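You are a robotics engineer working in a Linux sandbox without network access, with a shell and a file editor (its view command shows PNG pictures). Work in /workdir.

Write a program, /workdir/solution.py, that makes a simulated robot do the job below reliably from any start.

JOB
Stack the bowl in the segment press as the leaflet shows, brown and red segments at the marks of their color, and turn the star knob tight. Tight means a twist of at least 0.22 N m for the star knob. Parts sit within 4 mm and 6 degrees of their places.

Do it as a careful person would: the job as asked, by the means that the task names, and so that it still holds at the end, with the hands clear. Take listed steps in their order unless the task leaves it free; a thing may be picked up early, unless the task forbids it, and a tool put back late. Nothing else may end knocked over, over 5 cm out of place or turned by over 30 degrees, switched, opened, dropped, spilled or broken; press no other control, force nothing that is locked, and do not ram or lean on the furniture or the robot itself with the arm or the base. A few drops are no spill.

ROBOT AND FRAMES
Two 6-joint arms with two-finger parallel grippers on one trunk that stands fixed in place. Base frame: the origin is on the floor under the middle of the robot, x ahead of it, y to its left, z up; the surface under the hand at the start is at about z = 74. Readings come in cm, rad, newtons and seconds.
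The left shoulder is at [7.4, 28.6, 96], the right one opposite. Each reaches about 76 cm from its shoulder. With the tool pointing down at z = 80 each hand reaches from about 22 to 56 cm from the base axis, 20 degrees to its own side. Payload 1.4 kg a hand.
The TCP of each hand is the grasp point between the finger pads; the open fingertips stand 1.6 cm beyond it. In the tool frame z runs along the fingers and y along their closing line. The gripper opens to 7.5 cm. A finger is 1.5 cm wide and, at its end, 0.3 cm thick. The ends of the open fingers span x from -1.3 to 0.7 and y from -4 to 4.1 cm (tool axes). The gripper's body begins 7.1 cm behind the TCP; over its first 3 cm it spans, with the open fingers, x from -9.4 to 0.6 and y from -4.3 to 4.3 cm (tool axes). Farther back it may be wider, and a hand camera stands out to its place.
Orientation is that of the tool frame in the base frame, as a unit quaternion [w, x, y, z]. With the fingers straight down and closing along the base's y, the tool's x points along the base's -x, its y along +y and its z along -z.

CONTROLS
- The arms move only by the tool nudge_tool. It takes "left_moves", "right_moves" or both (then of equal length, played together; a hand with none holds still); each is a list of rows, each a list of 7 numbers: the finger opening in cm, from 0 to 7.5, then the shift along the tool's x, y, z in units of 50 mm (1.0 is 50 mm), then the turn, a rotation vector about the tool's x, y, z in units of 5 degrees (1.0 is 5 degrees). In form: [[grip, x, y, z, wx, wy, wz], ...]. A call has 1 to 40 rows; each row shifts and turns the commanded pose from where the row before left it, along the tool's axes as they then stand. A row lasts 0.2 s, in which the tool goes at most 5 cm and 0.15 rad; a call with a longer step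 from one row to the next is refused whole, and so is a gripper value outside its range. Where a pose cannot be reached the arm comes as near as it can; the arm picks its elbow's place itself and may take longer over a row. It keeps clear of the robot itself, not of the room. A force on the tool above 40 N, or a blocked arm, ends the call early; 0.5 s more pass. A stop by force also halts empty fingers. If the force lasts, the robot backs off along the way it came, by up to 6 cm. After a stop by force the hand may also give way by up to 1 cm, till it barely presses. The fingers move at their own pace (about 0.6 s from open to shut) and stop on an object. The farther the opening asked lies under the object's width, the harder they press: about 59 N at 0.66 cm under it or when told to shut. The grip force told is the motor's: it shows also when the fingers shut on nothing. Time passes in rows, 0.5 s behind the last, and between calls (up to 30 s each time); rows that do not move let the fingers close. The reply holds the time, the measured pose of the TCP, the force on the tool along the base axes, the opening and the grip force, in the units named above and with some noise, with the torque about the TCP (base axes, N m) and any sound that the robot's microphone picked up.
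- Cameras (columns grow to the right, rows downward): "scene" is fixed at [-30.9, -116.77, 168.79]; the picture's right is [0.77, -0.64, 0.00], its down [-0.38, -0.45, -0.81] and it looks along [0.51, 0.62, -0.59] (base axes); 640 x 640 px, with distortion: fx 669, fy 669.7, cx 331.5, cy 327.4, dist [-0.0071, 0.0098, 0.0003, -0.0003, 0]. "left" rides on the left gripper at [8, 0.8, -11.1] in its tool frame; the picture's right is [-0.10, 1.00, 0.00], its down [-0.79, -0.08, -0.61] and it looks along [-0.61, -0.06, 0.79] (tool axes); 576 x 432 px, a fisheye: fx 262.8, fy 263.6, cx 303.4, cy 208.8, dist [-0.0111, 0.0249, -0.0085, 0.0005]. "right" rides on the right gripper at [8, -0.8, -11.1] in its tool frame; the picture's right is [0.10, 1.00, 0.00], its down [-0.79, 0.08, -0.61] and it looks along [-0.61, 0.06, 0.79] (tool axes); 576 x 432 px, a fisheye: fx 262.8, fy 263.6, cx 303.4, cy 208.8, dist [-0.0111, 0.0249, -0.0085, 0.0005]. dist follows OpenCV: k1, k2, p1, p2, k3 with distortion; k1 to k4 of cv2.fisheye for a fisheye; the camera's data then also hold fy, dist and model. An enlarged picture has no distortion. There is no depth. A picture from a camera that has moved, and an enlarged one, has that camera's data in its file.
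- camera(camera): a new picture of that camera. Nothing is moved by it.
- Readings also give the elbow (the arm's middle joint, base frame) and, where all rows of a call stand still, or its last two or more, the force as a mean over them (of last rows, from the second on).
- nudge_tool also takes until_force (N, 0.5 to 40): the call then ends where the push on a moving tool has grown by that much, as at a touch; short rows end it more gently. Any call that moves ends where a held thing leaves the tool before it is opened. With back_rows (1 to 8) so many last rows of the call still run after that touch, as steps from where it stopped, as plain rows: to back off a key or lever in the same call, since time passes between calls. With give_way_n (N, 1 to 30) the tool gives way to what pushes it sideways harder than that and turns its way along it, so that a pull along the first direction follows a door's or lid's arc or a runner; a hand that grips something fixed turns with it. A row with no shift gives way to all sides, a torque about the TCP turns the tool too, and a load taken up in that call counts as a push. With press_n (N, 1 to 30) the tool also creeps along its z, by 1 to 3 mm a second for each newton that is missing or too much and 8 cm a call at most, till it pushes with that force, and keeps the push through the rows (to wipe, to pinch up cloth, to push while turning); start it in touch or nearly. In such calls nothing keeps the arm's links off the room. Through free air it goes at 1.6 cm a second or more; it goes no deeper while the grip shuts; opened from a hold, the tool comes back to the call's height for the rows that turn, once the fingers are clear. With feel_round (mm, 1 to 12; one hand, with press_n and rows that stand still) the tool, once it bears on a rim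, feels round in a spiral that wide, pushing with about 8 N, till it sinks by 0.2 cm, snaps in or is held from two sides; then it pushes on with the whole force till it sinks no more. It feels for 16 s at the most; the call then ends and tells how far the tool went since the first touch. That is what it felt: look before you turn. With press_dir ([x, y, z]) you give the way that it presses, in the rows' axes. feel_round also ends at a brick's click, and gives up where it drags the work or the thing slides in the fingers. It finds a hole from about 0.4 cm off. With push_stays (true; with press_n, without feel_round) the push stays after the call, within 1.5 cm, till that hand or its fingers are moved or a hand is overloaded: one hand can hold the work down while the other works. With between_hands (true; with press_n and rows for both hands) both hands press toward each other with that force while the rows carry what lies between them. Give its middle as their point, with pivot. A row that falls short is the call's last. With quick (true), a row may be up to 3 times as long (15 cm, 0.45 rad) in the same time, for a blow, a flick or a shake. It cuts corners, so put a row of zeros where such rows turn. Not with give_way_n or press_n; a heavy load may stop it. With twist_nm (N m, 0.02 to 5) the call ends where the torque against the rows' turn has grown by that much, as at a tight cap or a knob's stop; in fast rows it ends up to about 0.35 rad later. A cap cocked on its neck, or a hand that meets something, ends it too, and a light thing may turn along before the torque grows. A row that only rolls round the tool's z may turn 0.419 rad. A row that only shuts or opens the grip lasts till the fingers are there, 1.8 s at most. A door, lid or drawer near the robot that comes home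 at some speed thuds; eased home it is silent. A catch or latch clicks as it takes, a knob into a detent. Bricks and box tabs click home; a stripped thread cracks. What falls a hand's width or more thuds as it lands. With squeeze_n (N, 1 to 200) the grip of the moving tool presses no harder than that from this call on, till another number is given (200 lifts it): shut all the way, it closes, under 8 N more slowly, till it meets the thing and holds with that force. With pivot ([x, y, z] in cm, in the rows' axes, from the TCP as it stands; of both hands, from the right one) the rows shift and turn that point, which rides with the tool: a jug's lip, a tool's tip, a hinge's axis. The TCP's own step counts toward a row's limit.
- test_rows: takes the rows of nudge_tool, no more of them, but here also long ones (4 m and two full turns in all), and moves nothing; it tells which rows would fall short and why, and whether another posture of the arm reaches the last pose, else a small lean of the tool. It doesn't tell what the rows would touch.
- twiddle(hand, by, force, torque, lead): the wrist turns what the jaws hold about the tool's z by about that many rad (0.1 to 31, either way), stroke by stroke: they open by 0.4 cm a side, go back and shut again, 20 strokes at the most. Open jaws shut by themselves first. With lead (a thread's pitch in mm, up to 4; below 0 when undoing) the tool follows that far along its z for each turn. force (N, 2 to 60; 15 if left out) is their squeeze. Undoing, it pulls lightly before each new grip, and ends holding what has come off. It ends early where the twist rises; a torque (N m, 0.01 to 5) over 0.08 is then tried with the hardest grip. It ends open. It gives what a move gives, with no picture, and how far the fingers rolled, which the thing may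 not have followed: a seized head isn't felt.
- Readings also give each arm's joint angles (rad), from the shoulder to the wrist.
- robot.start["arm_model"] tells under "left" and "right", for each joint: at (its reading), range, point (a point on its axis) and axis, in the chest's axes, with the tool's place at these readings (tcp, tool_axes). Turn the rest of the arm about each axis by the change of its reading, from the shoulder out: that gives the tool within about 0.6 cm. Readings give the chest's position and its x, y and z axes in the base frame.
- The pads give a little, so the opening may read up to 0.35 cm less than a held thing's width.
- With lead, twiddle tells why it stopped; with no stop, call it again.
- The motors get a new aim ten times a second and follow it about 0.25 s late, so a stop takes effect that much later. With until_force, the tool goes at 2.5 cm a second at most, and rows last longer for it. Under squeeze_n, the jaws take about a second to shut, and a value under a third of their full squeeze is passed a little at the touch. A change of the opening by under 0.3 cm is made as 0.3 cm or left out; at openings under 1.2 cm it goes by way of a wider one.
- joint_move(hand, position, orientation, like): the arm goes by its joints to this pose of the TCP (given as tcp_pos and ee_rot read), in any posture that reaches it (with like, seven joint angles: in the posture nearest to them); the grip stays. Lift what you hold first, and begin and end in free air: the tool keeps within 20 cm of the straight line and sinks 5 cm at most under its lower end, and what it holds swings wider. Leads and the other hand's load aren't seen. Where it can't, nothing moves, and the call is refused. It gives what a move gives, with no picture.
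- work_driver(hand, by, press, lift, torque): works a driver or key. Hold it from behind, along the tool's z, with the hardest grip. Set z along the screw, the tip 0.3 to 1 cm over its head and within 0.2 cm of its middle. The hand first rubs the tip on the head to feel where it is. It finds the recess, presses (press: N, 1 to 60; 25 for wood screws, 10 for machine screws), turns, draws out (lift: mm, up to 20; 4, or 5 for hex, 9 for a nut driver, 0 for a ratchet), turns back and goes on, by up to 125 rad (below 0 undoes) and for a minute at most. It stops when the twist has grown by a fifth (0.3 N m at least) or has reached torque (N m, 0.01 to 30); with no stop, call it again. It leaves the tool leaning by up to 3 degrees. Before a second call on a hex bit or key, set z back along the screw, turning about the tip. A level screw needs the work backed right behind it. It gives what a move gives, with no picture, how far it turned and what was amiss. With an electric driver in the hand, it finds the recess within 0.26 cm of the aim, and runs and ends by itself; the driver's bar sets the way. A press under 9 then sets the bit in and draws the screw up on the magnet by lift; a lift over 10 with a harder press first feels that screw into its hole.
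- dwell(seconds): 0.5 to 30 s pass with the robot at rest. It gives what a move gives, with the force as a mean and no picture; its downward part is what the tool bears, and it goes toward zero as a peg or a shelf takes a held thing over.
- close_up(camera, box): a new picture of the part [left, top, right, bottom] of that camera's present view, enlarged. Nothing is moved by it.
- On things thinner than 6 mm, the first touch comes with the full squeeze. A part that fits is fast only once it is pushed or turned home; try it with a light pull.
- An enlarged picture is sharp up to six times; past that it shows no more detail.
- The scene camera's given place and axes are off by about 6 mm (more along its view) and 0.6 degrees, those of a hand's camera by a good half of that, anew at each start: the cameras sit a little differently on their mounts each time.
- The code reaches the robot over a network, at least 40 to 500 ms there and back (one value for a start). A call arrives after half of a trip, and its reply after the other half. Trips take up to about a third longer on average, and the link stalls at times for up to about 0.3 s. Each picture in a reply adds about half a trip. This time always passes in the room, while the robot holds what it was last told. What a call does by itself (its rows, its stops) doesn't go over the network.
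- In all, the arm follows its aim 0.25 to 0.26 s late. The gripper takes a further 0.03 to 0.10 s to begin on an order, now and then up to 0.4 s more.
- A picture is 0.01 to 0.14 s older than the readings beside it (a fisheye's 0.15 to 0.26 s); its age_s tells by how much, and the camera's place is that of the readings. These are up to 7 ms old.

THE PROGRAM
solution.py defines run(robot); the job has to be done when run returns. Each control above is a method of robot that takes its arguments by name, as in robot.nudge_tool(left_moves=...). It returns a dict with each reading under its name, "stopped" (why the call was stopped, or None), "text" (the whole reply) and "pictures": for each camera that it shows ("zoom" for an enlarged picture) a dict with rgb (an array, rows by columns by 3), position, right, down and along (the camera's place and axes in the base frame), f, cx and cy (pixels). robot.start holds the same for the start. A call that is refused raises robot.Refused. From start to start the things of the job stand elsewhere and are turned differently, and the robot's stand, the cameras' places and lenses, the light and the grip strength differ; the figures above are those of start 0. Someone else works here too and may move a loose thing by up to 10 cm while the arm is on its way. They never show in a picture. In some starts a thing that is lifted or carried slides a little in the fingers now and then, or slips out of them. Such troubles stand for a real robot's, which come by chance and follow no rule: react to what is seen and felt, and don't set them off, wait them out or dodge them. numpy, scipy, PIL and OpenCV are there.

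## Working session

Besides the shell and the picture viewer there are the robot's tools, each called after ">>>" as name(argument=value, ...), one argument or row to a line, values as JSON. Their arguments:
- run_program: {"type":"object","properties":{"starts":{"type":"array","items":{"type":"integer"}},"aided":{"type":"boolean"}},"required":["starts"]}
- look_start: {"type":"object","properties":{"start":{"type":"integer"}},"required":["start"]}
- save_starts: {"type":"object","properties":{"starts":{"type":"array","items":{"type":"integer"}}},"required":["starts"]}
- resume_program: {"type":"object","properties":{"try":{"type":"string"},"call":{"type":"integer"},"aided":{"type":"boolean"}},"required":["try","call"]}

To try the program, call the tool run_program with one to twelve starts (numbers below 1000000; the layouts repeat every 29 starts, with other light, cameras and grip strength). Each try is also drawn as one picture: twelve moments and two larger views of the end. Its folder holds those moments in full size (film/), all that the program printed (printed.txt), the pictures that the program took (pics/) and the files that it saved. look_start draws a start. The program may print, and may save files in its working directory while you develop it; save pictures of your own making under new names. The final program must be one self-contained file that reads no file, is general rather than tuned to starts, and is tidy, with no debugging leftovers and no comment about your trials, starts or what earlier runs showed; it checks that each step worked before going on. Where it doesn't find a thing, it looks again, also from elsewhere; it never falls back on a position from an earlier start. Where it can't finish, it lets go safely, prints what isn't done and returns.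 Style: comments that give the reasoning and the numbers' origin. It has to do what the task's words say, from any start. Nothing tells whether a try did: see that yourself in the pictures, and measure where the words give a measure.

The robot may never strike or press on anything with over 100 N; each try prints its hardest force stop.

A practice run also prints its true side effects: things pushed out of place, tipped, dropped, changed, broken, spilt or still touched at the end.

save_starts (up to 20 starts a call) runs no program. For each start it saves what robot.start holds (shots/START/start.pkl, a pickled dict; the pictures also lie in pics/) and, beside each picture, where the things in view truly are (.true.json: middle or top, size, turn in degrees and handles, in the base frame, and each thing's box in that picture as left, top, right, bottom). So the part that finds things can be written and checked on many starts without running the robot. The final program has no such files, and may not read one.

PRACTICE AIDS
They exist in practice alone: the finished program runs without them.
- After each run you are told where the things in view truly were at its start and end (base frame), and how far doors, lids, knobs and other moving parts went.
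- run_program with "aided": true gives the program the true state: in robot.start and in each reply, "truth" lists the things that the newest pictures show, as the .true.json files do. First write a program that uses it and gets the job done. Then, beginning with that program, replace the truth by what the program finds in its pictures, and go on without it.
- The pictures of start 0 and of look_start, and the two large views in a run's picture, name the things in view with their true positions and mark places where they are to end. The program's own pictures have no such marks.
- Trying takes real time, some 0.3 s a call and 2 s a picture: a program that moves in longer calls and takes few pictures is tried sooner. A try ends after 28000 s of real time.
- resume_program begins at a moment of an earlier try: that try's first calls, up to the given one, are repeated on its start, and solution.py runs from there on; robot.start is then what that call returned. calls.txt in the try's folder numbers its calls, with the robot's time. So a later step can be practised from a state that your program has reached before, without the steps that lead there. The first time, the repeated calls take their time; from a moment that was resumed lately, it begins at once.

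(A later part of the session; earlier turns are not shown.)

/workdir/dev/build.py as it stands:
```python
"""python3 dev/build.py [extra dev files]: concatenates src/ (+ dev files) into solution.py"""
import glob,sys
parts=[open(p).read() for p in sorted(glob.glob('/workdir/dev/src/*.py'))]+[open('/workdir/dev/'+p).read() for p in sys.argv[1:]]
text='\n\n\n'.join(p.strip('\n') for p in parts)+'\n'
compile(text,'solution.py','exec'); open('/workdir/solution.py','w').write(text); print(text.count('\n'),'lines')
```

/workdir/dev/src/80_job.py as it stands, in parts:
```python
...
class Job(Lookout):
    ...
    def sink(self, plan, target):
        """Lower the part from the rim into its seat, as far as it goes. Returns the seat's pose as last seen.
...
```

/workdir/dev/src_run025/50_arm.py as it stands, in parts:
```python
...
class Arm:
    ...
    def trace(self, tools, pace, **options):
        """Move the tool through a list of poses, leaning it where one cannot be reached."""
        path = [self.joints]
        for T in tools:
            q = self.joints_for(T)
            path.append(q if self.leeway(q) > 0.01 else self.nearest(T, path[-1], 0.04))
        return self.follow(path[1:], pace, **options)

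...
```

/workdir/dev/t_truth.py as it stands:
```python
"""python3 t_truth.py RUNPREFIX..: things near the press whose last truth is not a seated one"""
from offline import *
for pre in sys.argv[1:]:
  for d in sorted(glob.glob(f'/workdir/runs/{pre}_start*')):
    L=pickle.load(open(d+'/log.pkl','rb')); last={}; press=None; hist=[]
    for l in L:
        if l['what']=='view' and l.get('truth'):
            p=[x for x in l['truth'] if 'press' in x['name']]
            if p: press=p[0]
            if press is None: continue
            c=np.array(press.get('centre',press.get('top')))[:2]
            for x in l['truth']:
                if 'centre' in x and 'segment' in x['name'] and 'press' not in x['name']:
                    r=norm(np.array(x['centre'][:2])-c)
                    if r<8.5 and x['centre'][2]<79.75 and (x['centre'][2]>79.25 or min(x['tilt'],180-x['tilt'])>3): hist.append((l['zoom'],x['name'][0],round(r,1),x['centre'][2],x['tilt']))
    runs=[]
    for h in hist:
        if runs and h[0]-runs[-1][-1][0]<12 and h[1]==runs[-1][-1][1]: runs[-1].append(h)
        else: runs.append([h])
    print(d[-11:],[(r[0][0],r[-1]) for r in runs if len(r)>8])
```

```bash
cd /workdir/runs; for r in 75 66 82 79 61 64; do echo == $r; grep -E "PLAN|sink|seat \[|LEFT|HUNT|NOT SEEN|!!|ASIDE|SLIP|FAIL|knob at|END|Trace|Error" 026_start$r/trace.txt | grep -v "twist\|torque" | sed 's/ cpu.*//' | cut -c8-120; done | awk '/sink/{n++; if(n>60) next} {print}' | head -150
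```

```text
== 75
z21 PLAN [call 45] spider [52.9 13.7 79. ] t0 lean 25 pinch 1 left -> [53.9 -2.2] t0 effort 1 lean 25 cost 29
z25 PLAN [call 59] spider [54.1 -2.7 79.2] t0 lean 15 pinch 1 right -> seat 60 effort 0 lean 15 cost 13
z34   sink [   0.2    0.4 -106.     0.1   -0.2    0.1] [0.2 0.4 2.3] 52.1
z34   sink [ -0.5   1.  -93.3   0.    0.1   0.2] [0.3 1.4 2.7] 51.9
z34   sink [ -0.4  -0.8 -75.6   0.    0.   -0.2] [-0.1 -1.4  3. ] 17.2
z34   sink [ -0.9  -0.3 -53.8   0.1   0.2  -0. ] [0.1 1.1 3. ] 17.3
z34   sink [ -0.9   0.5 -32.1   0.    0.1   0.1] [0.5 1.2 2.7] 17.1
z34   sink [ -1.6   0.2 -10.7  -0.1   0.6   0. ] [ 0.6 -1.   3.2] 17.3
z34   sink [-1.4  0.4 -4.6  0.   0.6  0.1] [ 0.4 -1.1  3.3] 17.5
z34   sink [-1.3  0.3  0.5  0.   0.2  0.2] [ 0.2 -1.4  3.3] 16.9
z35 seat [-0.1  0.4  1.3  0.1  0.3  0.3] [ 0.2 -1.4  3.3]
z36 LEFT spider [-0.1  0.3  0.3 -0.   0.   0. ] 0.65 376
z36 PLAN [call 97] base disc [ 53.5 -37.7  77.2] t0 lean 5 pinch 0 right -> seat 0 effort 0 lean 5 cost 10
z45   sink [ -0.4   1.1 -33.2   0.4   0.    0.1] [ 0.8 -1.5  3.2] 51.8
z45   sink [ -1.    0.8 -21.3   0.3   0.4   0.2] [ 0.5 -1.1  3.2] 52.0
z45   sink [-1.4  1.3 -5.9  0.2  0.6 -0. ] [ 0.5 -0.1  3.3] 51.5
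z45   sink [-1.1  1.3 -0.9  0.3  0.4  0.3] [ 1.4 -1.5  4.7] 18.2
z46 seat [-0.7  0.5 -0.6  0.3  0.7  0. ] [ 1.4 -1.5  4.7]
z47 LEFT base disc [-1.1  0.6 -0.9 -0.3 -0.3 -0. ] 0.76 316
z47 PLAN [call 133] washer [ 27.1 -52.6  75.6] t90 lean 30 pinch 0 right -> [ 50.6 -36.7] t35 effort 1 lean 25 co
z51 PLAN [call 149] washer [ 50.5 -36.4  76.4] t1 lean 1 pinch 0 right -> seat 0 effort 0 lean 0 cost 10
z59   sink [-0.6 -0.1 -4.5 -0.1  0.4  0.1] [ 0.8 -1.3  2.9] 52.0
z59   sink [ 0.1 -0.9 -0.2 -0.2  0.  -0.3] [ 0.8 -0.6  2.9] 52.2
z60 seat [ 0.2 -1.2  0.2 -0.1  0.2  0. ] [ 0.8 -0.6  2.9]
z61 LEFT washer [-0.   0.6  0.5 -0.2  0.1  0. ] 0.86 145
z61 PLAN [call 179] star knob [ 32.8 -60.1  77. ] t1 lean 1 pinch 0 right -> seat 0 effort 0 lean 0 cost 10
z87 knob at [  0.4  -0.2 161.2]
z87 END
== 66
z21 PLAN [call 45] spider [ 74.  -20.3  79.1] t0 lean 45 pinch 1 right -> seat 60 effort 0 lean 45 cost 40
z37   sink [   0.4    0.5 -111.7    0.2   -0.2   -0. ] [-0.9  1.4  3.5] 53.4
z37   sink [   0.5    0.7 -101.5    0.2   -0.3    0.2] [-0.8  1.4  3.5] 52.6
z37   sink [  0.4   0.6 -87.1   0.1  -0.3   0. ] [0.  1.3 3.5] 52.8
z37   sink [  0.2  -0.1 -66.8   0.3  -0.1  -0.4] [0.3 0.1 3.3] 17.9
z37   sink [  0.3   0.5 -45.4   0.   -0.2   0.4] [-0.3  1.4  3.3] 17.3
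z37   sink [  0.5   0.7 -22.6   0.1  -0.2  -0.3] [-0.2  1.6  3.5] 17.6
z37   sink [ 0.6 -0.4 -5.8 -0.3  0.1 -0. ] [0.8 0.6 3.7] 16.8
z37   sink [ 0.9  0.4 -0.6  0.  -0.1  0.2] [-0.5  0.5  4. ] 17.3
z38 seat [ 0.5  0.1 -0.2  0.  -0.1  0. ] [-0.5  0.5  4. ]
z39 LEFT spider [-0.1  0.1  0.3 -0.2 -0.1 -0.5] 0.88 418
z39 PLAN [call 97] base disc [ 64.9 -42.5  77.2] t0 lean 30 pinch 0 right -> seat 0 effort 0 lean 30 cost 25
z49   sink [  1.9  -0.1 -36.9  -0.2  -0.   -0. ] [ 0.3 -0.5  3.1] 52.9
z49   sink [  2.2  -0.3 -26.2  -0.2  -0.2  -0.1] [-0.1 -0.4  3.6] 52.7
z49   sink [  1.8  -0.4 -10.8  -0.1  -0.3  -0. ] [-0.3 -0.8  3.2] 52.8
z49   sink [ 1.9 -0.3 -6.3  0.1 -0.4 -0.2] [-0.1 -0.4  3.3] 17.6
z49   sink [ 1.5  0.1 -0.4 -0.1 -0.   0.2] [-0.1  0.4  3.3] 18.1
z50 seat [ 1.4  0.2 -0.1 -0.3 -0.2  0. ] [-0.1  0.4  3.3]
z51 LEFT base disc [ 1.   0.2 -0.2 -0.   0.1 -0. ] 0.83 314
z51 PLAN [call 133] washer [ 41.7 -51.6  76.4] t1 lean 10 pinch 0 right -> seat 0 effort 0 lean 10 cost 11
z76   sink [-0.6 -1.  -4.2 -0.   0.1 -0.2] [10.6  2.3  0.6] 52.4
z76   sink [-0.9 -0.5  0.6 -0.2  0.2  0.3] [11.6  3.   1.6] 52.7
z77 seat [-1.1  0.   1.1 -0.1  0.1 -0. ] [11.6  3.   1.6]
z78 LEFT washer [ 1.  -0.   1.5 -0.   0.2 -0. ] 0.84 143
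z78 PLAN [call 197] star knob [ 41.4 -59.9  76.9] t1 lean 5 pinch 0 right -> seat 0 effort 0 lean 5 cost 12
z93    !! nudge_tool right hand out of reach, approached as far as the arm can: row 1 (row 1: the arm can't take 
z98    !! nudge_tool right hand out of reach, approached as far as the arm can: row 1 (row 1: the arm can't take 
z107 knob at [  0.2   0.2 161.5]
z107 END
== 82
z21 PLAN [call 46] spider [67.   6.4 79. ] t0 lean 40 pinch 2 left -> seat 60 effort 0 lean 40 cost 37
z29   sink [  1.    0.  -99.2  -0.1  -0.3   0.2] [  7.6 -14.2   1.2] 57.5
z29   sink [  0.9  -0.1 -81.7   0.1  -0.2   0.2] [-1.9  1.1  2.5] 56.9
z29   sink [  1.9  -0.1 -60.3  -0.2  -0.4   0.1] [ 0.8 -0.5  3.4] 18.3
z29   sink [  2.1   0.4 -40.6  -0.1  -0.2   0.2] [-0.8 -1.2  4.1] 18.6
z29   sink [  2.1   0.3 -20.4  -0.2  -0.2   0.5] [-0.9 -1.6  3.5] 19.5
z29   sink [ 2.5  0.4 -4.2 -0.2 -0.5  0.2] [-0.2 -1.4  3.1] 19.3
z29   sink [ 2.6  0.6 -0.5 -0.1 -0.3  0.3] [-0.8 -1.3  3.4] 18.3
z30 seat [-0.3 -0.1 -0.1 -0.1 -0.2  0.2] [-0.8 -1.3  3.4]
z31 LEFT spider [-0.3 -0.1  0.5 -0.  -0.1 -0.1] 0.86 417
z31 PLAN [call 81] base disc [ 66.9 -14.8  77.2] t0 lean 40 pinch 0 right -> seat 0 effort 0 lean 40 cost 33
z42   sink [  1.3  -0.3 -43.9  -0.    0.2  -0. ] [-2.3  0.8  9.1] 41.8
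z43   sink [  2.7   0.3 -19.8   0.1  -0.6  -0.1] [ 7.6  2.2 -0.4] 41.9
z43   sink [ 2.9 -0.5 -4.9  0.4 -0.2 -0.6] [-0.2 -0.4  4. ] 18.5
z43   sink [ 2.6  0.2  0.3  0.1 -0.3  0. ] [-0.4  0.3  3.6] 19.0
z44 seat [ 1.9  0.6  0.7 -0.  -0.3 -0. ] [-0.4  0.3  3.6]
z45 LEFT base disc [ 1.5  0.4  0.2  0.  -0.2 -0. ] 0.76 302
z45 PLAN [call 122] washer [ 34.2 -54.8  76.2] t1 lean 9 pinch 0 right -> seat 0 effort 0 lean 10 cost 11
z56   sink [-0.3 -0.7 -6.6 -0.3  0.1  0.1] [0.4 0.5 3.4] 45.8
z56   sink [-0.1 -0.7 -1.6 -0.3 -0.1 -0. ] [-0.3  0.9  3. ] 45.4
z56   sink [-0.2 -1.1 -0.3 -0.3  0.1 -0. ] [ 0.9 -0.3  3.3] 45.1
z57 seat [-0.2 -0.5 -0.2 -0.3  0.1 -0. ] [ 0.9 -0.3  3.3]
z58 LEFT washer [-0.9  0.2  0.7 -0.1 -0.1 -0. ] 0.9 146
z58 PLAN [call 157] star knob [ 35.4 -62.2  76.9] t1 lean 5 pinch 0 right -> seat 0 effort 0 lean 5 cost 11
z86 knob at [  0.4   0.1 161.4]
z86 END
== 79
z21 PLAN [call 45] spider [ 60.2 -10.6  79.1] t0 lean 25 pinch 1 right -> seat 60 effort 0 lean 25 cost 19
z33   sink [  -0.4   -0.1 -107.    -0.1    0.3   -0. ] [-1.   1.1  2.6] 56.9
z33   sink [ -0.1   0.3 -95.6  -0.2   0.    0.1] [-0.7  1.1  2.9] 57.2
z33   sink [ -0.1  -0.2 -78.9   0.   -0.   -0.1] [-0.1 -0.2  3. ] 56.7
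z33   sink [ -0.8  -0.1 -57.2   0.1   0.4  -0.2] [ 0.1 -0.5  3.1] 19.5
z33   sink [ -1.    0.  -35.5   0.1   0.2   0.1] [-0.2  0.7  3.4] 19.4
z33   sink [ -0.8   0.2 -14.   -0.3  -0.1  -0.1] [-0.4  1.5  3.4] 19.0
z33   sink [-0.5 -0.6 -5.9 -0.3 -0.1 -0.3] [ 0.8 -1.   3.7] 19.3
z33   sink [-0.9 -0.8 -1.  -0.3  0.3 -0.2] [ 1.  -1.2  3.5] 19.5
z34 seat [ 0.3  0.1 -0.6 -0.3  0.3 -0.1] [ 1.  -1.2  3.5]
z35 LEFT spider [ 0.3  0.2  0.6 -0.   0.2 -0.1] 0.82 389
z35 PLAN [call 87] base disc [ 61.3 -40.9  77.3] t1 lean 20 pinch 0 right -> seat 0 effort 0 lean 20 cost 18
z47   sink [ -0.2   0.  -30.8  -0.1  -0.1  -0.2] [ 0.5 -1.   3. ] 45.9
z47   sink [ -0.1  -0.3 -17.9   0.1   0.1  -0.2] [ 0.7 -0.9  2.9] 45.7
z47   sink [-0.4 -0.1 -4.8 -0.4  0.1  0.1] [0.1 0.6 3. ] 18.8
z47   sink [-0.3 -0.2 -0.5  0.4  0.2 -0.3] [1.2 0.6 4.7] 19.4
z48 seat [-0.1  0.8 -0.7  0.3  0.3 -0. ] [1.2 0.6 4.7]
z49 LEFT base disc [-0.5  0.6 -0.7 -0.3 -0.2  0. ] 0.78 227
z49 PLAN [call 128] washer [ 27.  -52.8  75.7] t19 lean 16 pinch 0 right -> seat 0 effort 0 lean 5 cost 11
z50 PICK FAILED 5.21
z50 PLAN [call 131] washer [ 27.  -52.9  75.8] t41 lean 31 pinch 0 right -> seat 0 effort 0 lean 10 cost 14
z51 PICK FAILED 5.21
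z51 PLAN [call 133] washer [ 27.1 -52.9  75.9] t42 lean 32 pinch 0 right -> seat 0 effort 0 lean 10 cost 14
z59   sink [ 0.1 -0.6 -3.5 -0.2  0.3 -0.1] [ 0.5 -0.1  3.1] 45.1
z59   sink [-0.5 -0.2  2.8 -0.1  0.3  0. ] [-1.1  0.8  3. ] 45.7
z60 seat [-0.1 -0.3  2.6 -0.   0.3 -0. ] [-1.1  0.8  3. ]
z61 LEFT washer [-0.8  0.7  0.7 -0.2 -0.  -0. ] 0.81 144
z61 PLAN [call 160] star knob [ 21.2 -65.4  75.6] t4 lean 46 pinch 1 right -> [ 52.6 -29.2] t80 effort 2 lean 30 
z65 PLAN [call 177] star knob [ 52.5 -29.2  77.8] t90 lean 20 pinch 1 right -> [ 52.6 -29.1] t57 effort 1 lean 13
z69 PLAN [call 192] star knob [ 52.7 -28.9  77.3] t46 lean 41 pinch 1 right -> seat 0 effort 0 lean 5 cost 17
z93 knob at [  0.3  -0.2 160.1]
z93 END
== 61
z21 PLAN [call 45] spider [51.6  4.1 78.9] t0 lean 25 pinch 1 right -> seat 60 effort 0 lean 25 cost 20
z22 PICK FAILED 2.39
z22 PLAN [call 49] spider [51.8  4.3 79.4] t1 lean 30 pinch 1 right -> seat 60 effort 0 lean 30 cost 23
z32   sink [  -0.6    1.3 -103.     0.2   -0.3    0.2] [0.1 1.8 3.1] 58.4
z32   sink [ -0.5   0.9 -88.1   0.1  -0.1   0.1] [ 0.2 -2.5  3.4] 57.7
z32   sink [ -0.4   0.5 -68.6   0.1  -0.   -0.2] [ 0.8 -1.4  3.3] 19.6
z33 seat [-0.2  0.6 -0.3  0.1  0.1  0.1] [ 0.8 -1.7  5.4]
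z34 LEFT spider [ 0.   0.   0.1  0.1 -0.1 -0.1] 0.83 404
z34 PLAN [call 87] base disc [ 49.5 -39.4  77.2] t0 lean 0 pinch 0 right -> seat 0 effort 0 lean 0 cost 10
z44 seat [ 0.7  0.5 -0.5  0.2 -0.2 -0. ] [0.2 1.1 5.3]
z45 LEFT base disc [ 0.7  0.5 -1.2  0.   0.3 -0. ] 0.87 330
z45 PLAN [call 121] washer [ 17.2 -53.8  75.5] t47 lean 37 pinch 0 right -> seat 0 effort 0 lean 10 cost 15
z58 seat [-0.1 -0.6  1.4  0.2 -0.  -0. ] [0.1 1.7 2.6]
z59 LEFT washer [-0.3  0.7  0.6 -0.1  0.  -0. ] 0.89 148
z59 PLAN [call 156] star knob [ 15.3 -61.4  76. ] t88 lean 17 pinch 1 right -> [ 46.8 -19.7] t57 effort 2 lean 18
z63 PLAN [call 172] star knob [ 47.1 -18.9  77.3] t48 lean 43 pinch 1 right -> seat 0 effort 0 lean 5 cost 17
z87 knob at [  0.2   0.1 161.9]
z87 END
== 64
z21 PLAN [call 45] spider [49.9 12.4 79. ] t0 lean 30 pinch 1 right -> seat 60 effort 0 lean 30 cost 22
z36 seat [-0.2  0.4  0.1 -0.2  0.  -0.1] [-0.3  2.6  5. ]
z37 LEFT spider [ 0.1  0.1  0.2 -0.1  0.1 -0.2] 0.86 397
z37 PLAN [call 95] base disc [ 57.7 -10.4  77.2] t1 lean 15 pinch 0 right -> seat 0 effort 0 lean 15 cost 15
z38 PICK FAILED 6.58
z38 PLAN [call 98] base disc [ 58.1 -10.5  77.9] t1 lean 19 pinch 0 right -> seat 0 effort 0 lean 20 cost 18
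z48 seat [-0.1  0.4 -1.   0.3  0.2  0. ] [-0.9  0.8  4.4]
z49 LEFT base disc [-0.7  0.6 -1.2 -0.3 -0.2  0. ] 0.88 251
z49 PLAN [call 131] washer [ 30.6 -53.3  76.4] t0 lean 0 pinch 0 right -> seat 0 effort 0 lean 0 cost 10
z63 seat [-0.3  0.2  2.2 -0.2  0.5  0. ] [ 0.8 -0.7  3.4]
z64 LEFT washer [0.9 0.3 0.9 0.  0.2 0. ] 0.9 146
```

```bash
cd /workdir/dev
python3 build.py hook.py; rm -rf src_run027; cp -r src src_run027
```

```text
2715 lines
```

>>> run_program(
  starts=[87,88,89,91,94,96,98,99,100,102,103,106],
  aided=true,
)

```text
start 87: the program ran to its end; ended at 1757 s after 1010 calls; force stops 1, the hardest at 40 N; side effects: none; picture: runs/027_start87/film.png
truly, at the start (base frame, cm): segment press middle [38.7, -20.0, 83.3], turned -90.0 degrees; maple segment middle [31.5, -5.0, 76.6], turned -95.0 degrees; walnut segment middle [31.5, 8.6, 76.6], turned -88.0 degrees; maple segment middle [31.5, 1.8, 76.6], turned -92.0 degrees; padauk segment middle [26.0, 25.8, 75.5], turned -153.0 degrees; maple segment middle [37.7, -5.0, 76.6], turned -89.0 degrees; walnut segment middle [39.1, 9.6, 76.6], turned 113.0 degrees; maple segment middle [37.7, 1.8, 76.6], turned -86.0 degrees; padauk segment middle [36.2, 19.8, 76.6], turned -17.0 degrees; maple segment middle [43.9, -5.0, 76.6], turned -94.0 degrees; walnut segment middle [43.9, 8.6, 76.6], turned -87.0 degrees; maple segment middle [43.9, 1.8, 76.6], turned -91.0 degrees; padauk segment middle [41.8, 17.2, 76.6], turned 99.0 degrees; centering spider middle [53.4, 2.5, 79.0], turned 40.0 degrees; large walnut ring middle [37.3, -40.0, 76.4], turned -90.0 degrees; middle maple ring middle [45.4, -59.5, 76.4], turned -35.0 degrees
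truly, at the end (base frame, cm): segment press middle [38.7, -20.0, 83.3], turned -90.0 degrees; maple segment middle [45.3, -20.1, 79.1], turned -90.0 degrees; walnut segment middle [38.6, -26.6, 79.1], turned 180.0 degrees; maple segment middle [42.1, -14.3, 79.1], turned -30.0 degrees; padauk segment middle [44.4, -23.4, 79.1], turned -120.0 degrees; maple segment middle [35.4, -25.7, 79.1], turned 149.0 degrees; walnut segment middle [33.0, -16.6, 79.1], turned 60.0 degrees; maple segment middle [35.4, -14.2, 79.1], turned 30.0 degrees; padauk segment middle [38.7, -13.4, 79.1], turned -1.0 degrees; maple segment middle [41.9, -25.8, 79.1], turned -150.0 degrees; walnut segment middle [44.5, -16.7, 79.1], turned -60.0 degrees; maple segment middle [32.1, -19.9, 79.1], turned 90.0 degrees; padauk segment middle [32.9, -23.3, 79.1], turned 119.0 degrees; centering spider middle [37.7, -19.4, 82.1], turned 150.0 degrees; large walnut ring middle [38.8, -20.0, 81.1], turned -2.0 degrees; middle maple ring middle [38.9, -20.0, 83.0], turned -91.0 degrees

start 88: the program ran to its end; ended at 1673 s after 884 calls; force stops 0; side effects: none; picture: runs/027_start88/film.png
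truly, at the start (base frame, cm): segment press middle [38.7, -20.0, 83.3], turned -90.0 degrees; maple segment middle [25.6, -4.8, 75.5], turned -109.0 degrees; walnut segment middle [29.8, 9.7, 76.6], turned 45.0 degrees; maple segment middle [31.5, -0.1, 76.6], turned -91.0 degrees; padauk segment middle [30.0, 15.6, 76.6], turned 150.0 degrees; maple segment middle [37.7, -5.0, 76.6], turned -89.0 degrees; walnut segment middle [35.8, 10.0, 76.6], turned -97.0 degrees; maple segment middle [36.8, 2.9, 76.6], turned 58.0 degrees; padauk segment middle [37.8, 22.7, 76.6], turned -34.0 degrees; maple segment middle [42.9, -7.0, 76.6], turned -33.0 degrees; walnut segment middle [43.9, 8.6, 76.6], turned -87.0 degrees; maple segment middle [42.7, 1.7, 76.6], turned -79.0 degrees; padauk segment middle [43.9, 15.4, 76.6], turned -95.0 degrees; centering spider middle [53.7, 3.4, 79.0], turned 149.0 degrees; large walnut ring middle [37.3, -40.0, 76.4], turned -90.0 degrees; middle maple ring middle [43.5, -62.5, 76.4], turned -2.0 degrees
truly, at the end (base frame, cm): segment press middle [38.7, -20.0, 83.3], turned -90.0 degrees; maple segment middle [42.0, -14.3, 79.1], turned -30.0 degrees; walnut segment middle [33.0, -16.7, 79.1], turned 59.0 degrees; maple segment middle [42.0, -25.8, 79.1], turned -150.0 degrees; padauk segment middle [32.9, -23.3, 79.1], turned 120.0 degrees; maple segment middle [32.1, -19.9, 79.1], turned 90.0 degrees; walnut segment middle [38.6, -26.6, 79.1], turned 180.0 degrees; maple segment middle [35.4, -14.2, 79.1], turned 30.0 degrees; padauk segment middle [44.4, -23.4, 79.1], turned -120.0 degrees; maple segment middle [45.3, -20.0, 79.1], turned -91.0 degrees; walnut segment middle [44.5, -16.7, 79.1], turned -60.0 degrees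; maple segment middle [35.3, -25.7, 79.1], turned 150.0 degrees; padauk segment middle [38.7, -13.4, 79.1], turned -1.0 degrees; centering spider middle [38.7, -21.2, 82.1], turned -91.0 degrees; large walnut ring middle [38.8, -20.1, 81.1], turned 29.0 degrees; middle maple ring middle [38.9, -19.9, 83.0], turned -61.0 degrees

start 89: the program ran to its end; ended at 1601 s after 922 calls; force stops 0; side effects: none; picture: runs/027_start89/film.png
truly, at the start (base frame, cm): segment press middle [38.7, -20.0, 83.3], turned -90.0 degrees; maple segment middle [33.0, -6.1, 76.6], turned 160.0 degrees; walnut segment middle [31.5, 8.6, 76.6], turned -88.0 degrees; maple segment middle [24.7, 2.8, 75.2], turned 73.0 degrees; padauk segment middle [35.8, 22.4, 76.6], turned -99.0 degrees; maple segment middle [37.7, -5.0, 76.6], turned -89.0 degrees; walnut segment middle [37.7, 8.6, 76.6], turned -93.0 degrees; maple segment middle [37.7, 1.8, 76.6], turned -86.0 degrees; padauk segment middle [37.7, 15.4, 76.6], turned -90.0 degrees; maple segment middle [44.6, -2.1, 76.6], turned 71.0 degrees; walnut segment middle [45.1, 13.3, 76.6], turned 38.0 degrees; maple segment middle [43.7, 4.1, 76.6], turned -2.0 degrees; padauk segment middle [42.8, 25.8, 75.2], turned 19.0 degrees; centering spider middle [57.1, 3.9, 79.0], turned -107.0 degrees; large walnut ring middle [31.1, -38.7, 76.4], turned 179.0 degrees; middle maple ring middle [44.6, -58.6, 76.4], turned -165.0 degrees
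truly, at the end (base frame, cm): segment press middle [38.7, -20.0, 83.3], turned -90.0 degrees; maple segment middle [32.2, -19.9, 79.1], turned 90.0 degrees; walnut segment middle [38.6, -26.6, 79.1], turned 180.0 degrees; maple segment middle [35.4, -25.7, 79.1], turned -31.0 degrees; padauk segment middle [38.7, -13.4, 79.1], turned 0.0 degrees; maple segment middle [42.0, -25.8, 79.1], turned -150.0 degrees; walnut segment middle [44.5, -16.7, 79.1], turned -60.0 degrees; maple segment middle [45.4, -20.1, 79.1], turned -90.0 degrees; padauk segment middle [32.9, -23.2, 79.1], turned 120.0 degrees; maple segment middle [35.4, -14.2, 79.1], turned 29.0 degrees; walnut segment middle [33.0, -16.6, 79.1], turned 60.0 degrees; maple segment middle [42.1, -14.3, 79.1], turned -31.0 degrees; padauk segment middle [44.4, -23.4, 79.1], turned 60.0 degrees; centering spider middle [39.7, -19.4, 82.1], turned 31.0 degrees; large walnut ring middle [38.8, -20.1, 81.1], turned -62.0 degrees; middle maple ring middle [38.6, -20.0, 83.0], turned -90.0 degrees

start 91: the program ran to its end; ended at 1603 s after 1062 calls; force stops 0; side effects: none; picture: runs/027_start91/film.png
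truly, at the start (base frame, cm): segment press middle [38.7, -20.0, 83.3], turned -90.0 degrees; maple segment middle [31.5, -5.0, 76.6], turned -95.0 degrees; walnut segment middle [31.8, 10.2, 76.6], turned -90.0 degrees; maple segment middle [29.8, 0.3, 76.6], turned 38.0 degrees; padauk segment middle [25.8, 16.1, 75.2], turned 92.0 degrees; maple segment middle [37.7, -5.0, 76.6], turned -89.0 degrees; walnut segment middle [37.2, 10.0, 76.6], turned 44.0 degrees; maple segment middle [37.7, 1.8, 76.6], turned -86.0 degrees; padauk segment middle [35.6, 15.3, 76.6], turned 90.0 degrees; maple segment middle [43.9, -5.0, 76.6], turned -94.0 degrees; walnut segment middle [43.7, 10.9, 76.6], turned -94.0 degrees; maple segment middle [43.9, 1.8, 76.6], turned -91.0 degrees; padauk segment middle [45.1, 16.6, 76.6], turned -175.0 degrees; centering spider middle [61.3, -3.2, 79.0], turned -107.0 degrees; large walnut ring middle [37.3, -40.0, 76.4], turned -90.0 degrees; middle maple ring middle [45.0, -55.5, 76.4], turned -90.0 degrees
truly, at the end (base frame, cm): segment press middle [38.7, -20.0, 83.3], turned -90.0 degrees; maple segment middle [45.3, -20.1, 79.1], turned -90.0 degrees; walnut segment middle [38.7, -26.6, 79.1], turned 180.0 degrees; maple segment middle [35.4, -14.3, 79.1], turned 29.0 degrees; padauk segment middle [44.5, -23.3, 79.1], turned -120.0 degrees; maple segment middle [42.0, -25.8, 79.1], turned -150.0 degrees; walnut segment middle [33.0, -16.7, 79.1], turned 59.0 degrees; maple segment middle [42.0, -14.2, 79.1], turned -30.0 degrees; padauk segment middle [38.7, -13.4, 79.1], turned -1.0 degrees; maple segment middle [32.1, -19.9, 79.1], turned 90.0 degrees; walnut segment middle [44.5, -16.7, 79.1], turned -60.0 degrees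; maple segment middle [35.4, -25.7, 79.1], turned 150.0 degrees; padauk segment middle [33.0, -23.3, 79.1], turned 119.0 degrees; centering spider middle [38.8, -21.2, 82.1], turned -90.0 degrees; large walnut ring middle [38.8, -20.1, 81.1], turned 29.0 degrees; middle maple ring middle [38.7, -20.1, 83.0], turned -150.0 degrees

start 94: the program ran to its end; ended at 1817 s after 992 calls; force stops 0; side effects: none; picture: runs/027_start94/film.png
truly, at the start (base frame, cm): segment press middle [38.7, 30.0, 83.3], turned -90.0 degrees; maple segment middle [31.5, 45.0, 76.6], turned -95.0 degrees; walnut segment middle [31.5, 58.6, 76.6], turned -88.0 degrees; maple segment middle [31.5, 51.8, 76.6], turned -92.0 degrees; padauk segment middle [30.4, 74.1, 76.1], turned -58.0 degrees; maple segment middle [37.7, 45.0, 76.6], turned -89.0 degrees; walnut segment middle [37.7, 58.6, 76.6], turned -93.0 degrees; maple segment middle [37.7, 51.8, 76.6], turned -86.0 degrees; padauk segment middle [38.1, 72.1, 76.6], turned -36.0 degrees; maple segment middle [43.9, 45.0, 76.6], turned -94.0 degrees; walnut segment middle [44.8, 58.1, 76.6], turned 5.0 degrees; maple segment middle [42.1, 51.2, 76.6], turned -102.0 degrees; padauk segment middle [43.1, 75.1, 75.2], turned -151.0 degrees; centering spider middle [62.0, 63.7, 79.0], turned 152.0 degrees; large walnut ring middle [37.3, 10.0, 76.4], turned -90.0 degrees; middle maple ring middle [45.0, -5.5, 76.4], turned -90.0 degrees
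truly, at the end (base frame, cm): segment press middle [38.7, 30.0, 83.3], turned -90.0 degrees; maple segment middle [32.1, 30.0, 79.1], turned 90.0 degrees; walnut segment middle [38.7, 23.3, 79.1], turned 180.0 degrees; maple segment middle [42.1, 35.7, 79.1], turned -30.0 degrees; padauk segment middle [44.5, 26.7, 79.1], turned -120.0 degrees; maple segment middle [35.4, 35.7, 79.1], turned 30.0 degrees; walnut segment middle [44.5, 33.3, 79.1], turned -60.0 degrees; maple segment middle [45.4, 29.9, 79.1], turned -90.0 degrees; padauk segment middle [32.9, 26.7, 79.1], turned 120.0 degrees; maple segment middle [42.0, 24.2, 79.1], turned -150.0 degrees; walnut segment middle [33.0, 33.3, 79.1], turned 60.0 degrees; maple segment middle [35.3, 24.3, 79.1], turned 150.0 degrees; centering spider middle [39.7, 30.5, 82.1], turned 30.0 degrees; large walnut ring middle [38.8, 29.9, 81.1], turned 30.0 degrees; middle maple ring middle [38.8, 29.9, 83.0], turned -90.0 degrees; small padauk ring middle [38.6, 30.0, 84.9], turned 59.0 degrees

start 96: the program ran to its end; ended at 1566 s after 875 calls; force stops 0; side effects: none; picture: runs/027_start96/film.png
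truly, at the start (base frame, cm): segment press middle [37.2, 32.6, 83.3], turned -89.0 degrees; maple segment middle [29.6, 47.4, 76.6], turned -94.0 degrees; walnut segment middle [29.3, 61.0, 76.6], turned -87.0 degrees; maple segment middle [29.4, 54.2, 76.6], turned -91.0 degrees; padauk segment middle [31.0, 72.4, 76.6], turned 180.0 degrees; maple segment middle [35.8, 47.5, 76.6], turned -88.0 degrees; walnut segment middle [36.9, 66.3, 76.6], turned 68.0 degrees; maple segment middle [37.3, 58.3, 76.6], turned -93.0 degrees; padauk segment middle [39.7, 73.7, 76.6], turned -3.0 degrees; maple segment middle [42.0, 47.7, 76.6], turned -93.0 degrees; walnut segment middle [41.7, 61.3, 76.6], turned -86.0 degrees; maple segment middle [41.8, 54.5, 76.6], turned -90.0 degrees; padauk segment middle [41.5, 68.1, 76.6], turned -94.0 degrees; centering spider middle [57.2, 59.8, 79.0], turned 7.0 degrees; large walnut ring middle [36.2, 12.5, 76.4], turned -89.0 degrees; middle maple ring middle [44.8, -6.1, 76.4], turned -18.0 degrees
truly, at the end (base frame, cm): segment press middle [37.2, 32.6, 83.3], turned -89.0 degrees; maple segment middle [30.6, 32.5, 79.1], turned 91.0 degrees; walnut segment middle [37.2, 25.9, 79.1], turned -179.0 degrees; maple segment middle [43.8, 32.6, 79.1], turned -89.0 degrees; padauk segment middle [31.4, 29.2, 79.1], turned 121.0 degrees; maple segment middle [33.9, 26.8, 79.1], turned 151.0 degrees; walnut segment middle [31.4, 35.8, 79.1], turned 61.0 degrees; maple segment middle [40.4, 38.4, 79.1], turned -29.0 degrees; padauk segment middle [37.1, 39.2, 79.1], turned 1.0 degrees; maple segment middle [40.5, 26.8, 79.1], turned -149.0 degrees; walnut segment middle [42.8, 36.0, 79.1], turned -59.0 degrees; maple segment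 middle [33.7, 38.3, 79.1], turned 31.0 degrees; centering spider middle [37.2, 31.4, 82.1], turned -89.0 degrees; large walnut ring middle [37.2, 32.5, 81.1], turned 30.0 degrees; middle maple ring middle [37.1, 32.5, 83.0], turned -60.0 degrees; small padauk ring middle [37.1, 32.6, 84.9], turned -91.0 degrees

start 98: the program ran to its end; ended at 1529 s after 923 calls; force stops 0; side effects: none; picture: runs/027_start98/film.png
truly, at the start (base frame, cm): segment press middle [38.7, -20.0, 83.3], turned -90.0 degrees; maple segment middle [33.2, -4.6, 76.6], turned 118.0 degrees; walnut segment middle [30.3, 7.2, 76.6], turned -57.0 degrees; maple segment middle [31.5, 1.8, 76.6], turned -92.0 degrees; padauk segment middle [30.4, 21.7, 76.6], turned -169.0 degrees; maple segment middle [37.7, -5.0, 76.6], turned -89.0 degrees; walnut segment middle [38.9, 9.5, 76.6], turned -116.0 degrees; maple segment middle [39.0, 0.8, 76.6], turned -38.0 degrees; padauk segment middle [35.8, 15.4, 76.6], turned 39.0 degrees; maple segment middle [43.9, -5.0, 76.6], turned -94.0 degrees; walnut segment middle [43.9, 8.6, 76.6], turned -87.0 degrees; maple segment middle [43.9, 1.8, 76.6], turned -91.0 degrees; padauk segment middle [42.9, 18.3, 76.6], turned -171.0 degrees; centering spider middle [63.2, 2.5, 79.0], turned -10.0 degrees; large walnut ring middle [37.3, -40.0, 76.4], turned -90.0 degrees; middle maple ring middle [46.5, -63.7, 76.3], turned -107.0 degrees
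truly, at the end (base frame, cm): segment press middle [38.7, -20.0, 83.3], turned -90.0 degrees; maple segment middle [45.3, -20.0, 79.1], turned -90.0 degrees; walnut segment middle [38.7, -26.6, 79.1], turned 180.0 degrees; maple segment middle [32.1, -20.0, 79.1], turned 89.0 degrees; padauk segment middle [44.5, -23.3, 79.1], turned -120.0 degrees; maple segment middle [35.4, -25.7, 79.1], turned 150.0 degrees; walnut segment middle [44.5, -16.7, 79.1], turned -60.0 degrees; maple segment middle [35.4, -14.2, 79.1], turned 30.0 degrees; padauk segment middle [38.8, -13.3, 79.1], turned 0.0 degrees; maple segment middle [42.0, -25.7, 79.1], turned -150.0 degrees; walnut segment middle [33.0, -16.6, 79.1], turned 60.0 degrees; maple segment middle [42.0, -14.2, 79.1], turned -30.0 degrees; padauk segment middle [33.0, -23.3, 79.1], turned 120.0 degrees; centering spider middle [39.7, -19.4, 82.1], turned 30.0 degrees; large walnut ring middle [38.8, -20.0, 81.1], turned 30.0 degrees; middle maple ring middle [38.7, -19.9, 83.0], turned -90.0 degrees

start 99: the program ran to its end; ended at 1650 s after 1046 calls; force stops 0; side effects: none; picture: runs/027_start99/film.png
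truly, at the start (base frame, cm): segment press middle [32.9, -17.9, 83.3], turned -90.0 degrees; maple segment middle [26.0, -3.9, 76.6], turned 165.0 degrees; walnut segment middle [25.5, 10.7, 76.6], turned -88.0 degrees; maple segment middle [27.3, 5.3, 76.6], turned 70.0 degrees; padauk segment middle [29.4, 24.1, 76.6], turned 134.0 degrees; maple segment middle [31.8, -2.9, 76.6], turned -89.0 degrees; walnut segment middle [31.7, 10.7, 76.6], turned -93.0 degrees; maple segment middle [33.0, 2.4, 76.6], turned 27.0 degrees; padauk segment middle [31.7, 17.5, 76.6], turned -90.0 degrees; maple segment middle [38.0, -2.8, 76.6], turned -94.0 degrees; walnut segment middle [37.9, 10.8, 76.6], turned -87.0 degrees; maple segment middle [38.0, 4.0, 76.6], turned -91.0 degrees; padauk segment middle [37.9, 21.5, 76.6], turned 44.0 degrees; centering spider middle [50.1, 2.0, 79.0], turned -92.0 degrees; large walnut ring middle [31.7, -37.9, 76.4], turned -90.0 degrees; middle maple ring middle [39.0, -58.7, 76.4], turned -111.0 degrees
truly, at the end (base frame, cm): segment press middle [32.9, -17.9, 83.3], turned -90.0 degrees; maple segment middle [36.2, -12.2, 79.1], turned -30.0 degrees; walnut segment middle [32.9, -24.5, 79.1], turned -180.0 degrees; maple segment middle [26.3, -17.9, 79.1], turned 91.0 degrees; padauk segment middle [27.2, -21.2, 79.1], turned 120.0 degrees; maple segment middle [39.6, -17.9, 79.1], turned -90.0 degrees; walnut segment middle [38.7, -14.6, 79.1], turned -60.0 degrees; maple segment middle [29.6, -12.1, 79.1], turned 30.0 degrees; padauk segment middle [32.9, -11.3, 79.1], turned 0.0 degrees; maple segment middle [36.2, -23.6, 79.1], turned -150.0 degrees; walnut segment middle [27.2, -14.6, 79.1], turned 60.0 degrees;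 maple segment middle [29.6, -23.6, 79.1], turned 150.0 degrees; padauk segment middle [38.7, -21.2, 79.1], turned -120.0 degrees; centering spider middle [31.9, -17.4, 82.1], turned 151.0 degrees; large walnut ring middle [32.9, -18.0, 81.1], turned -60.0 degrees; middle maple ring middle [33.0, -18.0, 83.0], turned -150.0 degrees

start 100: the program ran to its end; ended at 1595 s after 963 calls; force stops 0; side effects: none; picture: runs/027_start100/film.png
truly, at the start (base frame, cm): segment press middle [38.7, -20.0, 83.3], turned -90.0 degrees; maple segment middle [25.5, -6.3, 75.5], turned -62.0 degrees; walnut segment middle [30.4, 10.2, 76.6], turned 31.0 degrees; maple segment middle [31.5, 1.8, 76.6], turned -92.0 degrees; padauk segment middle [31.2, 25.5, 75.5], turned 178.0 degrees; maple segment middle [37.7, -5.0, 76.6], turned -89.0 degrees; walnut segment middle [38.5, 11.2, 76.6], turned -83.0 degrees; maple segment middle [37.7, 1.8, 76.6], turned -86.0 degrees; padauk segment middle [37.1, 17.2, 76.6], turned -40.0 degrees; maple segment middle [43.9, -5.0, 76.6], turned -94.0 degrees; walnut segment middle [45.9, 8.6, 76.6], turned -56.0 degrees; maple segment middle [43.9, 1.8, 76.6], turned -91.0 degrees; padauk segment middle [43.3, 22.3, 76.6], turned -76.0 degrees; centering spider middle [58.7, 11.3, 79.0], turned 48.0 degrees; large walnut ring middle [37.3, -40.0, 76.4], turned -90.0 degrees; middle maple ring middle [46.0, -59.2, 76.4], turned 122.0 degrees
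truly, at the end (base frame, cm): segment press middle [38.7, -20.0, 83.3], turned -90.0 degrees; maple segment middle [35.4, -14.2, 79.1], turned -150.0 degrees; walnut segment middle [32.9, -16.7, 79.1], turned 60.0 degrees; maple segment middle [45.3, -20.0, 79.1], turned -90.0 degrees; padauk segment middle [44.4, -23.3, 79.1], turned -121.0 degrees; maple segment middle [35.3, -25.7, 79.1], turned 150.0 degrees; walnut segment middle [38.7, -26.6, 79.1], turned 179.0 degrees; maple segment middle [42.0, -25.7, 79.1], turned -151.0 degrees; padauk segment middle [38.7, -13.3, 79.1], turned -1.0 degrees; maple segment middle [32.1, -19.9, 79.1], turned 90.0 degrees; walnut segment middle [44.5, -16.7, 79.1], turned -61.0 degrees; maple segment middle [42.1, -14.3, 79.1], turned -30.0 degrees; padauk segment middle [32.9, -23.2, 79.1], turned 120.0 degrees; centering spider middle [37.7, -19.4, 82.1], turned 150.0 degrees; large walnut ring middle [38.7, -20.0, 81.1], turned -2.0 degrees; middle maple ring middle [38.8, -20.0, 83.0], turned 59.0 degrees

start 102: the program ran to its end; ended at 1596 s after 941 calls; force stops 0; side effects: none; picture: runs/027_start102/film.png
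truly, at the start (base frame, cm): segment press middle [38.7, 30.0, 83.3], turned -90.0 degrees; maple segment middle [31.5, 45.0, 76.6], turned -95.0 degrees; walnut segment middle [31.5, 58.6, 76.6], turned -88.0 degrees; maple segment middle [31.5, 51.8, 76.6], turned -92.0 degrees; padauk segment middle [29.1, 66.6, 76.6], turned -14.0 degrees; maple segment middle [37.7, 45.0, 76.6], turned -89.0 degrees; walnut segment middle [37.7, 58.6, 76.6], turned -93.0 degrees; maple segment middle [37.7, 51.8, 76.6], turned -86.0 degrees; padauk segment middle [39.0, 71.1, 76.6], turned 123.0 degrees; maple segment middle [45.5, 43.1, 76.6], turned 6.0 degrees; walnut segment middle [42.3, 60.2, 76.6], turned -9.0 degrees; maple segment middle [43.6, 55.0, 76.6], turned -11.0 degrees; padauk segment middle [46.4, 76.9, 75.2], turned 12.0 degrees; centering spider middle [56.7, 61.0, 79.0], turned -138.0 degrees; large walnut ring middle [37.3, 10.0, 76.4], turned -90.0 degrees; middle maple ring middle [45.0, -5.5, 76.4], turned -90.0 degrees
truly, at the end (base frame, cm): segment press middle [38.7, 30.0, 83.3], turned -90.0 degrees; maple segment middle [32.1, 30.0, 79.1], turned 90.0 degrees; walnut segment middle [38.7, 23.3, 79.1], turned 180.0 degrees; maple segment middle [42.0, 24.2, 79.1], turned -151.0 degrees; padauk segment middle [38.7, 36.6, 79.1], turned 0.0 degrees; maple segment middle [45.4, 29.9, 79.1], turned -90.0 degrees; walnut segment middle [44.5, 33.3, 79.1], turned -60.0 degrees; maple segment middle [35.3, 24.3, 79.1], turned 150.0 degrees; padauk segment middle [33.0, 26.7, 79.1], turned 119.0 degrees; maple segment middle [35.4, 35.7, 79.1], turned 30.0 degrees; walnut segment middle [33.0, 33.3, 79.1], turned 59.0 degrees; maple segment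 middle [42.0, 35.6, 79.1], turned -30.0 degrees; large walnut ring middle [38.8, 29.9, 81.1], turned 29.0 degrees; middle maple ring middle [38.8, 29.8, 83.0], turned -90.0 degrees; small padauk ring middle [38.8, 29.9, 84.9], turned -61.0 degrees; walnut bowl foot middle [38.7, 30.0, 87.4], turned -136.0 degrees

start 103: the program ran to its end; ended at 1651 s after 905 calls; force stops 0; side effects: none; picture: runs/027_start103/film.png
truly, at the start (base frame, cm): segment press middle [38.7, -20.0, 83.3], turned -90.0 degrees; maple segment middle [29.9, -6.6, 76.6], turned 77.0 degrees; walnut segment middle [30.0, 9.8, 76.6], turned -157.0 degrees; maple segment middle [25.9, 4.3, 75.2], turned -114.0 degrees; padauk segment middle [25.5, 16.7, 75.5], turned -112.0 degrees; maple segment middle [37.7, -5.0, 76.6], turned -89.0 degrees; walnut segment middle [36.9, 13.9, 76.6], turned 46.0 degrees; maple segment middle [37.7, 1.8, 76.6], turned -86.0 degrees; padauk segment middle [35.5, 21.9, 76.6], turned -156.0 degrees; maple segment middle [43.3, -3.1, 76.6], turned -5.0 degrees; walnut segment middle [43.9, 8.6, 76.6], turned -87.0 degrees; maple segment middle [41.9, 2.0, 76.6], turned 85.0 degrees; padauk segment middle [44.0, 20.8, 76.6], turned 14.0 degrees; centering spider middle [56.7, 3.0, 79.0], turned 161.0 degrees; large walnut ring middle [29.8, -39.3, 76.4], turned 174.0 degrees; middle maple ring middle [45.0, -55.5, 76.4], turned -90.0 degrees
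truly, at the end (base frame, cm): segment press middle [38.7, -20.0, 83.3], turned -90.0 degrees; maple segment middle [45.3, -20.1, 79.1], turned -90.0 degrees; walnut segment middle [38.6, -26.7, 79.1], turned 180.0 degrees; maple segment middle [35.3, -25.8, 79.1], turned 150.0 degrees; padauk segment middle [44.4, -23.4, 79.1], turned 60.0 degrees; maple segment middle [41.9, -25.8, 79.1], turned -150.0 degrees; walnut segment middle [33.0, -16.7, 79.1], turned 59.0 degrees; maple segment middle [32.0, -20.0, 79.1], turned 90.0 degrees; padauk segment middle [32.9, -23.3, 79.1], turned 120.0 degrees; maple segment middle [35.4, -14.3, 79.1], turned 30.0 degrees; walnut segment middle [44.4, -16.8, 79.1], turned -60.0 degrees; maple segment middle [42.0, -14.3, 79.1], turned -30.0 degrees; padauk segment middle [38.7, -13.4, 79.1], turned 0.0 degrees; centering spider middle [38.7, -21.2, 82.1], turned -90.0 degrees; large walnut ring middle [38.8, -20.1, 81.1], turned -121.0 degrees; middle maple ring middle [38.7, -20.2, 83.0], turned -151.0 degrees

start 106: the program ran to its end; ended at 1664 s after 1051 calls; force stops 0; side effects: none; picture: runs/027_start106/film.png
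truly, at the start (base frame, cm): segment press middle [37.0, 29.4, 83.3], turned -89.0 degrees; maple segment middle [29.6, 44.3, 76.6], turned -94.0 degrees; walnut segment middle [29.1, 59.4, 76.6], turned 167.0 degrees; maple segment middle [29.5, 51.1, 76.6], turned -91.0 degrees; padauk segment middle [29.3, 64.7, 76.6], turned -84.0 degrees; maple segment middle [35.8, 44.4, 76.6], turned -88.0 degrees; walnut segment middle [35.6, 58.0, 76.6], turned -92.0 degrees; maple segment middle [34.2, 53.5, 76.6], turned -174.0 degrees; padauk segment middle [35.5, 64.8, 76.6], turned -89.0 degrees; maple segment middle [42.0, 44.5, 76.6], turned -93.0 degrees; walnut segment middle [43.8, 58.5, 76.6], turned 126.0 degrees; maple segment middle [41.9, 51.3, 76.6], turned -90.0 degrees; padauk segment middle [36.7, 75.8, 75.2], turned -3.0 degrees; centering spider middle [56.6, 47.6, 79.0], turned -29.0 degrees; large walnut ring middle [40.0, 7.1, 76.4], turned -91.0 degrees; middle maple ring middle [42.9, -13.4, 76.4], turned 10.0 degrees
truly, at the end (base frame, cm): segment press middle [37.0, 29.4, 83.3], turned -89.0 degrees; maple segment middle [40.4, 23.7, 79.1], turned -150.0 degrees; walnut segment middle [42.7, 32.7, 79.1], turned -60.0 degrees; maple segment middle [40.3, 35.2, 79.1], turned -30.0 degrees; padauk segment middle [31.3, 26.0, 79.1], turned 121.0 degrees; maple segment middle [33.7, 35.0, 79.1], turned 31.0 degrees; walnut segment middle [37.1, 22.7, 79.1], turned -179.0 degrees; maple segment middle [33.8, 23.6, 79.1], turned 151.0 degrees; padauk segment middle [42.8, 26.1, 79.1], turned -119.0 degrees; maple segment middle [43.7, 29.4, 79.1], turned -89.0 degrees; walnut segment middle [31.3, 32.6, 79.1], turned 60.0 degrees; maple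 segment middle [30.4, 29.3, 79.1], turned 91.0 degrees; padauk segment middle [37.0, 36.0, 79.1], turned 0.0 degrees; centering spider middle [37.0, 28.2, 82.1], turned -90.0 degrees; large walnut ring middle [37.0, 29.3, 81.1], turned -1.0 degrees; middle maple ring middle [37.1, 29.3, 83.0], turned -1.0 degrees
```

```bash
cd /workdir/runs; cat > ../dev/brief.sh <<'E'
#!/bin/bash
# brief.sh PREFIX: incidents per try
cd /workdir/runs
for d in $1_start*; do echo "== $d $(cat $d/printed.txt | head -3 | tr '\n' ' ') $(grep 'knob at' $d/trace.txt | tail -1 | cut -c8-) plans $(grep -c PLAN.\\[ $d/trace.txt) stalls $(grep -c stall $d/trace.txt)"
grep -E "HUNT|NOT SEEN|!!|ASIDE|SLIP|FAIL|Trace|Error|REVIEW|HOOK|NO ROUTE|REPLAN|pull" $d/trace.txt | grep -v "twist\|torque" | sed 's/nudge_tool//; s/  */ /g; s/^ *[0-9.]* //' | cut -c1-${2:-75} | tr '\n' '|'; echo; done
E
chmod +x ../dev/brief.sh; ../dev/brief.sh 027; cd ../dev; python3 t_truth.py 027
```

```text
== 027_start100  z331 knob at [ -0.   -0.8 162.4] plans 24 stalls 25
z63 REPLAN False|z147 !! right hand out of reach, approached as far as the arm can: row 1 (r|z235 PRESS NOT SEEN|
== 027_start102  z333 knob at [  0.3  -0.3 162.2] plans 23 stalls 25
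z266 REPLAN False|z266 SET ASIDE|z266 HUNT padauk ring [40.4 6.3 78. ] False|
== 027_start103  z303 knob at [  0.1  -0.2 163.1] plans 29 stalls 10
z92 PICK FAILED 4.2|z93 PICK FAILED 4.2|z94 PICK FAILED 4.2|z202 !! stopped in row 7 (right hand): the held thing left the tool|z202 SLIPPED 0.0 [ 41. 1.9 100.4]|z202 HUNT spider [42.6 -0.4 99.5] False|z255 PICK FAILED 6.5|z300 !! right hand out of reach, approached as far as the arm can: row 1 (r|
== 027_start106  z373 knob at [ -0.2   0.1 161.8] plans 26 stalls 38
z123 REPLAN False|z370 !! left hand out of reach, approached as far as the arm can: row 1 (ro|
== 027_start87  z361 knob at [ -0.1  -0.1 162.3] plans 25 stalls 25
z42 !! stops so far: 1, the hardest at 40 N stopped in row 1 (right hand): |z87 PICK FAILED 4.22|z105 PICK FAILED 4.22|z106 PICK FAILED 4.22|z164 REPLAN True|z298 HOOK [ 66.1 -63.9 78.2] [ 0.6 -0.3 -0.7] [-7.8 4.4 -0.7]|z298 REVIEW padauk ring|
== 027_start88  z296 knob at [ -0.   -0.4 162.8] plans 25 stalls 22
z23 REPLAN False|
== 027_start89  z317 knob at [  0.2  -0.6 162.7] plans 25 stalls 19
z81 REPLAN False|
== 027_start91  z383 knob at [ -0.1  -0.2 162.3] plans 25 stalls 41
z124 PICK FAILED 4.0|z195 REPLAN False|z248 REPLAN False|z292 PRESS NOT SEEN|
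== 027_start94  z346 knob at [  0.7  -0.4 162.2] plans 30 stalls 25
z47 PICK FAILED 4.19|z112 PICK FAILED 4.19|z113 PICK FAILED 4.19|z233 REVIEW spider|z241 PRESS NOT SEEN|
== 027_start96  z290 knob at [ -0.2  -0.2 162. ] plans 25 stalls 8
z84 REPLAN False|z88 REPLAN False|z258 PICK FAILED 6.08|
== 027_start98  z336 knob at [  0.    0.1 161.8] plans 21 stalls 28

== 027_start99  z377 knob at [  0.   -0.6 162.6] plans 25 stalls 43
z112 PICK FAILED 4.2|z173 REPLAN True|z186 REPLAN False|
27_start100 [(77, (94, 'w', 6.8, 79.7, 1))]
27_start102 []
27_start103 []
27_start106 [(87, (120, 'w', 6.7, 79.5, 0))]
027_start87 []
027_start88 []
027_start89 []
027_start91 []
027_start94 [(168, (183, 'm', 6.6, 79.3, 2))]
027_start96 []
027_start98 []
027_start99 []
```

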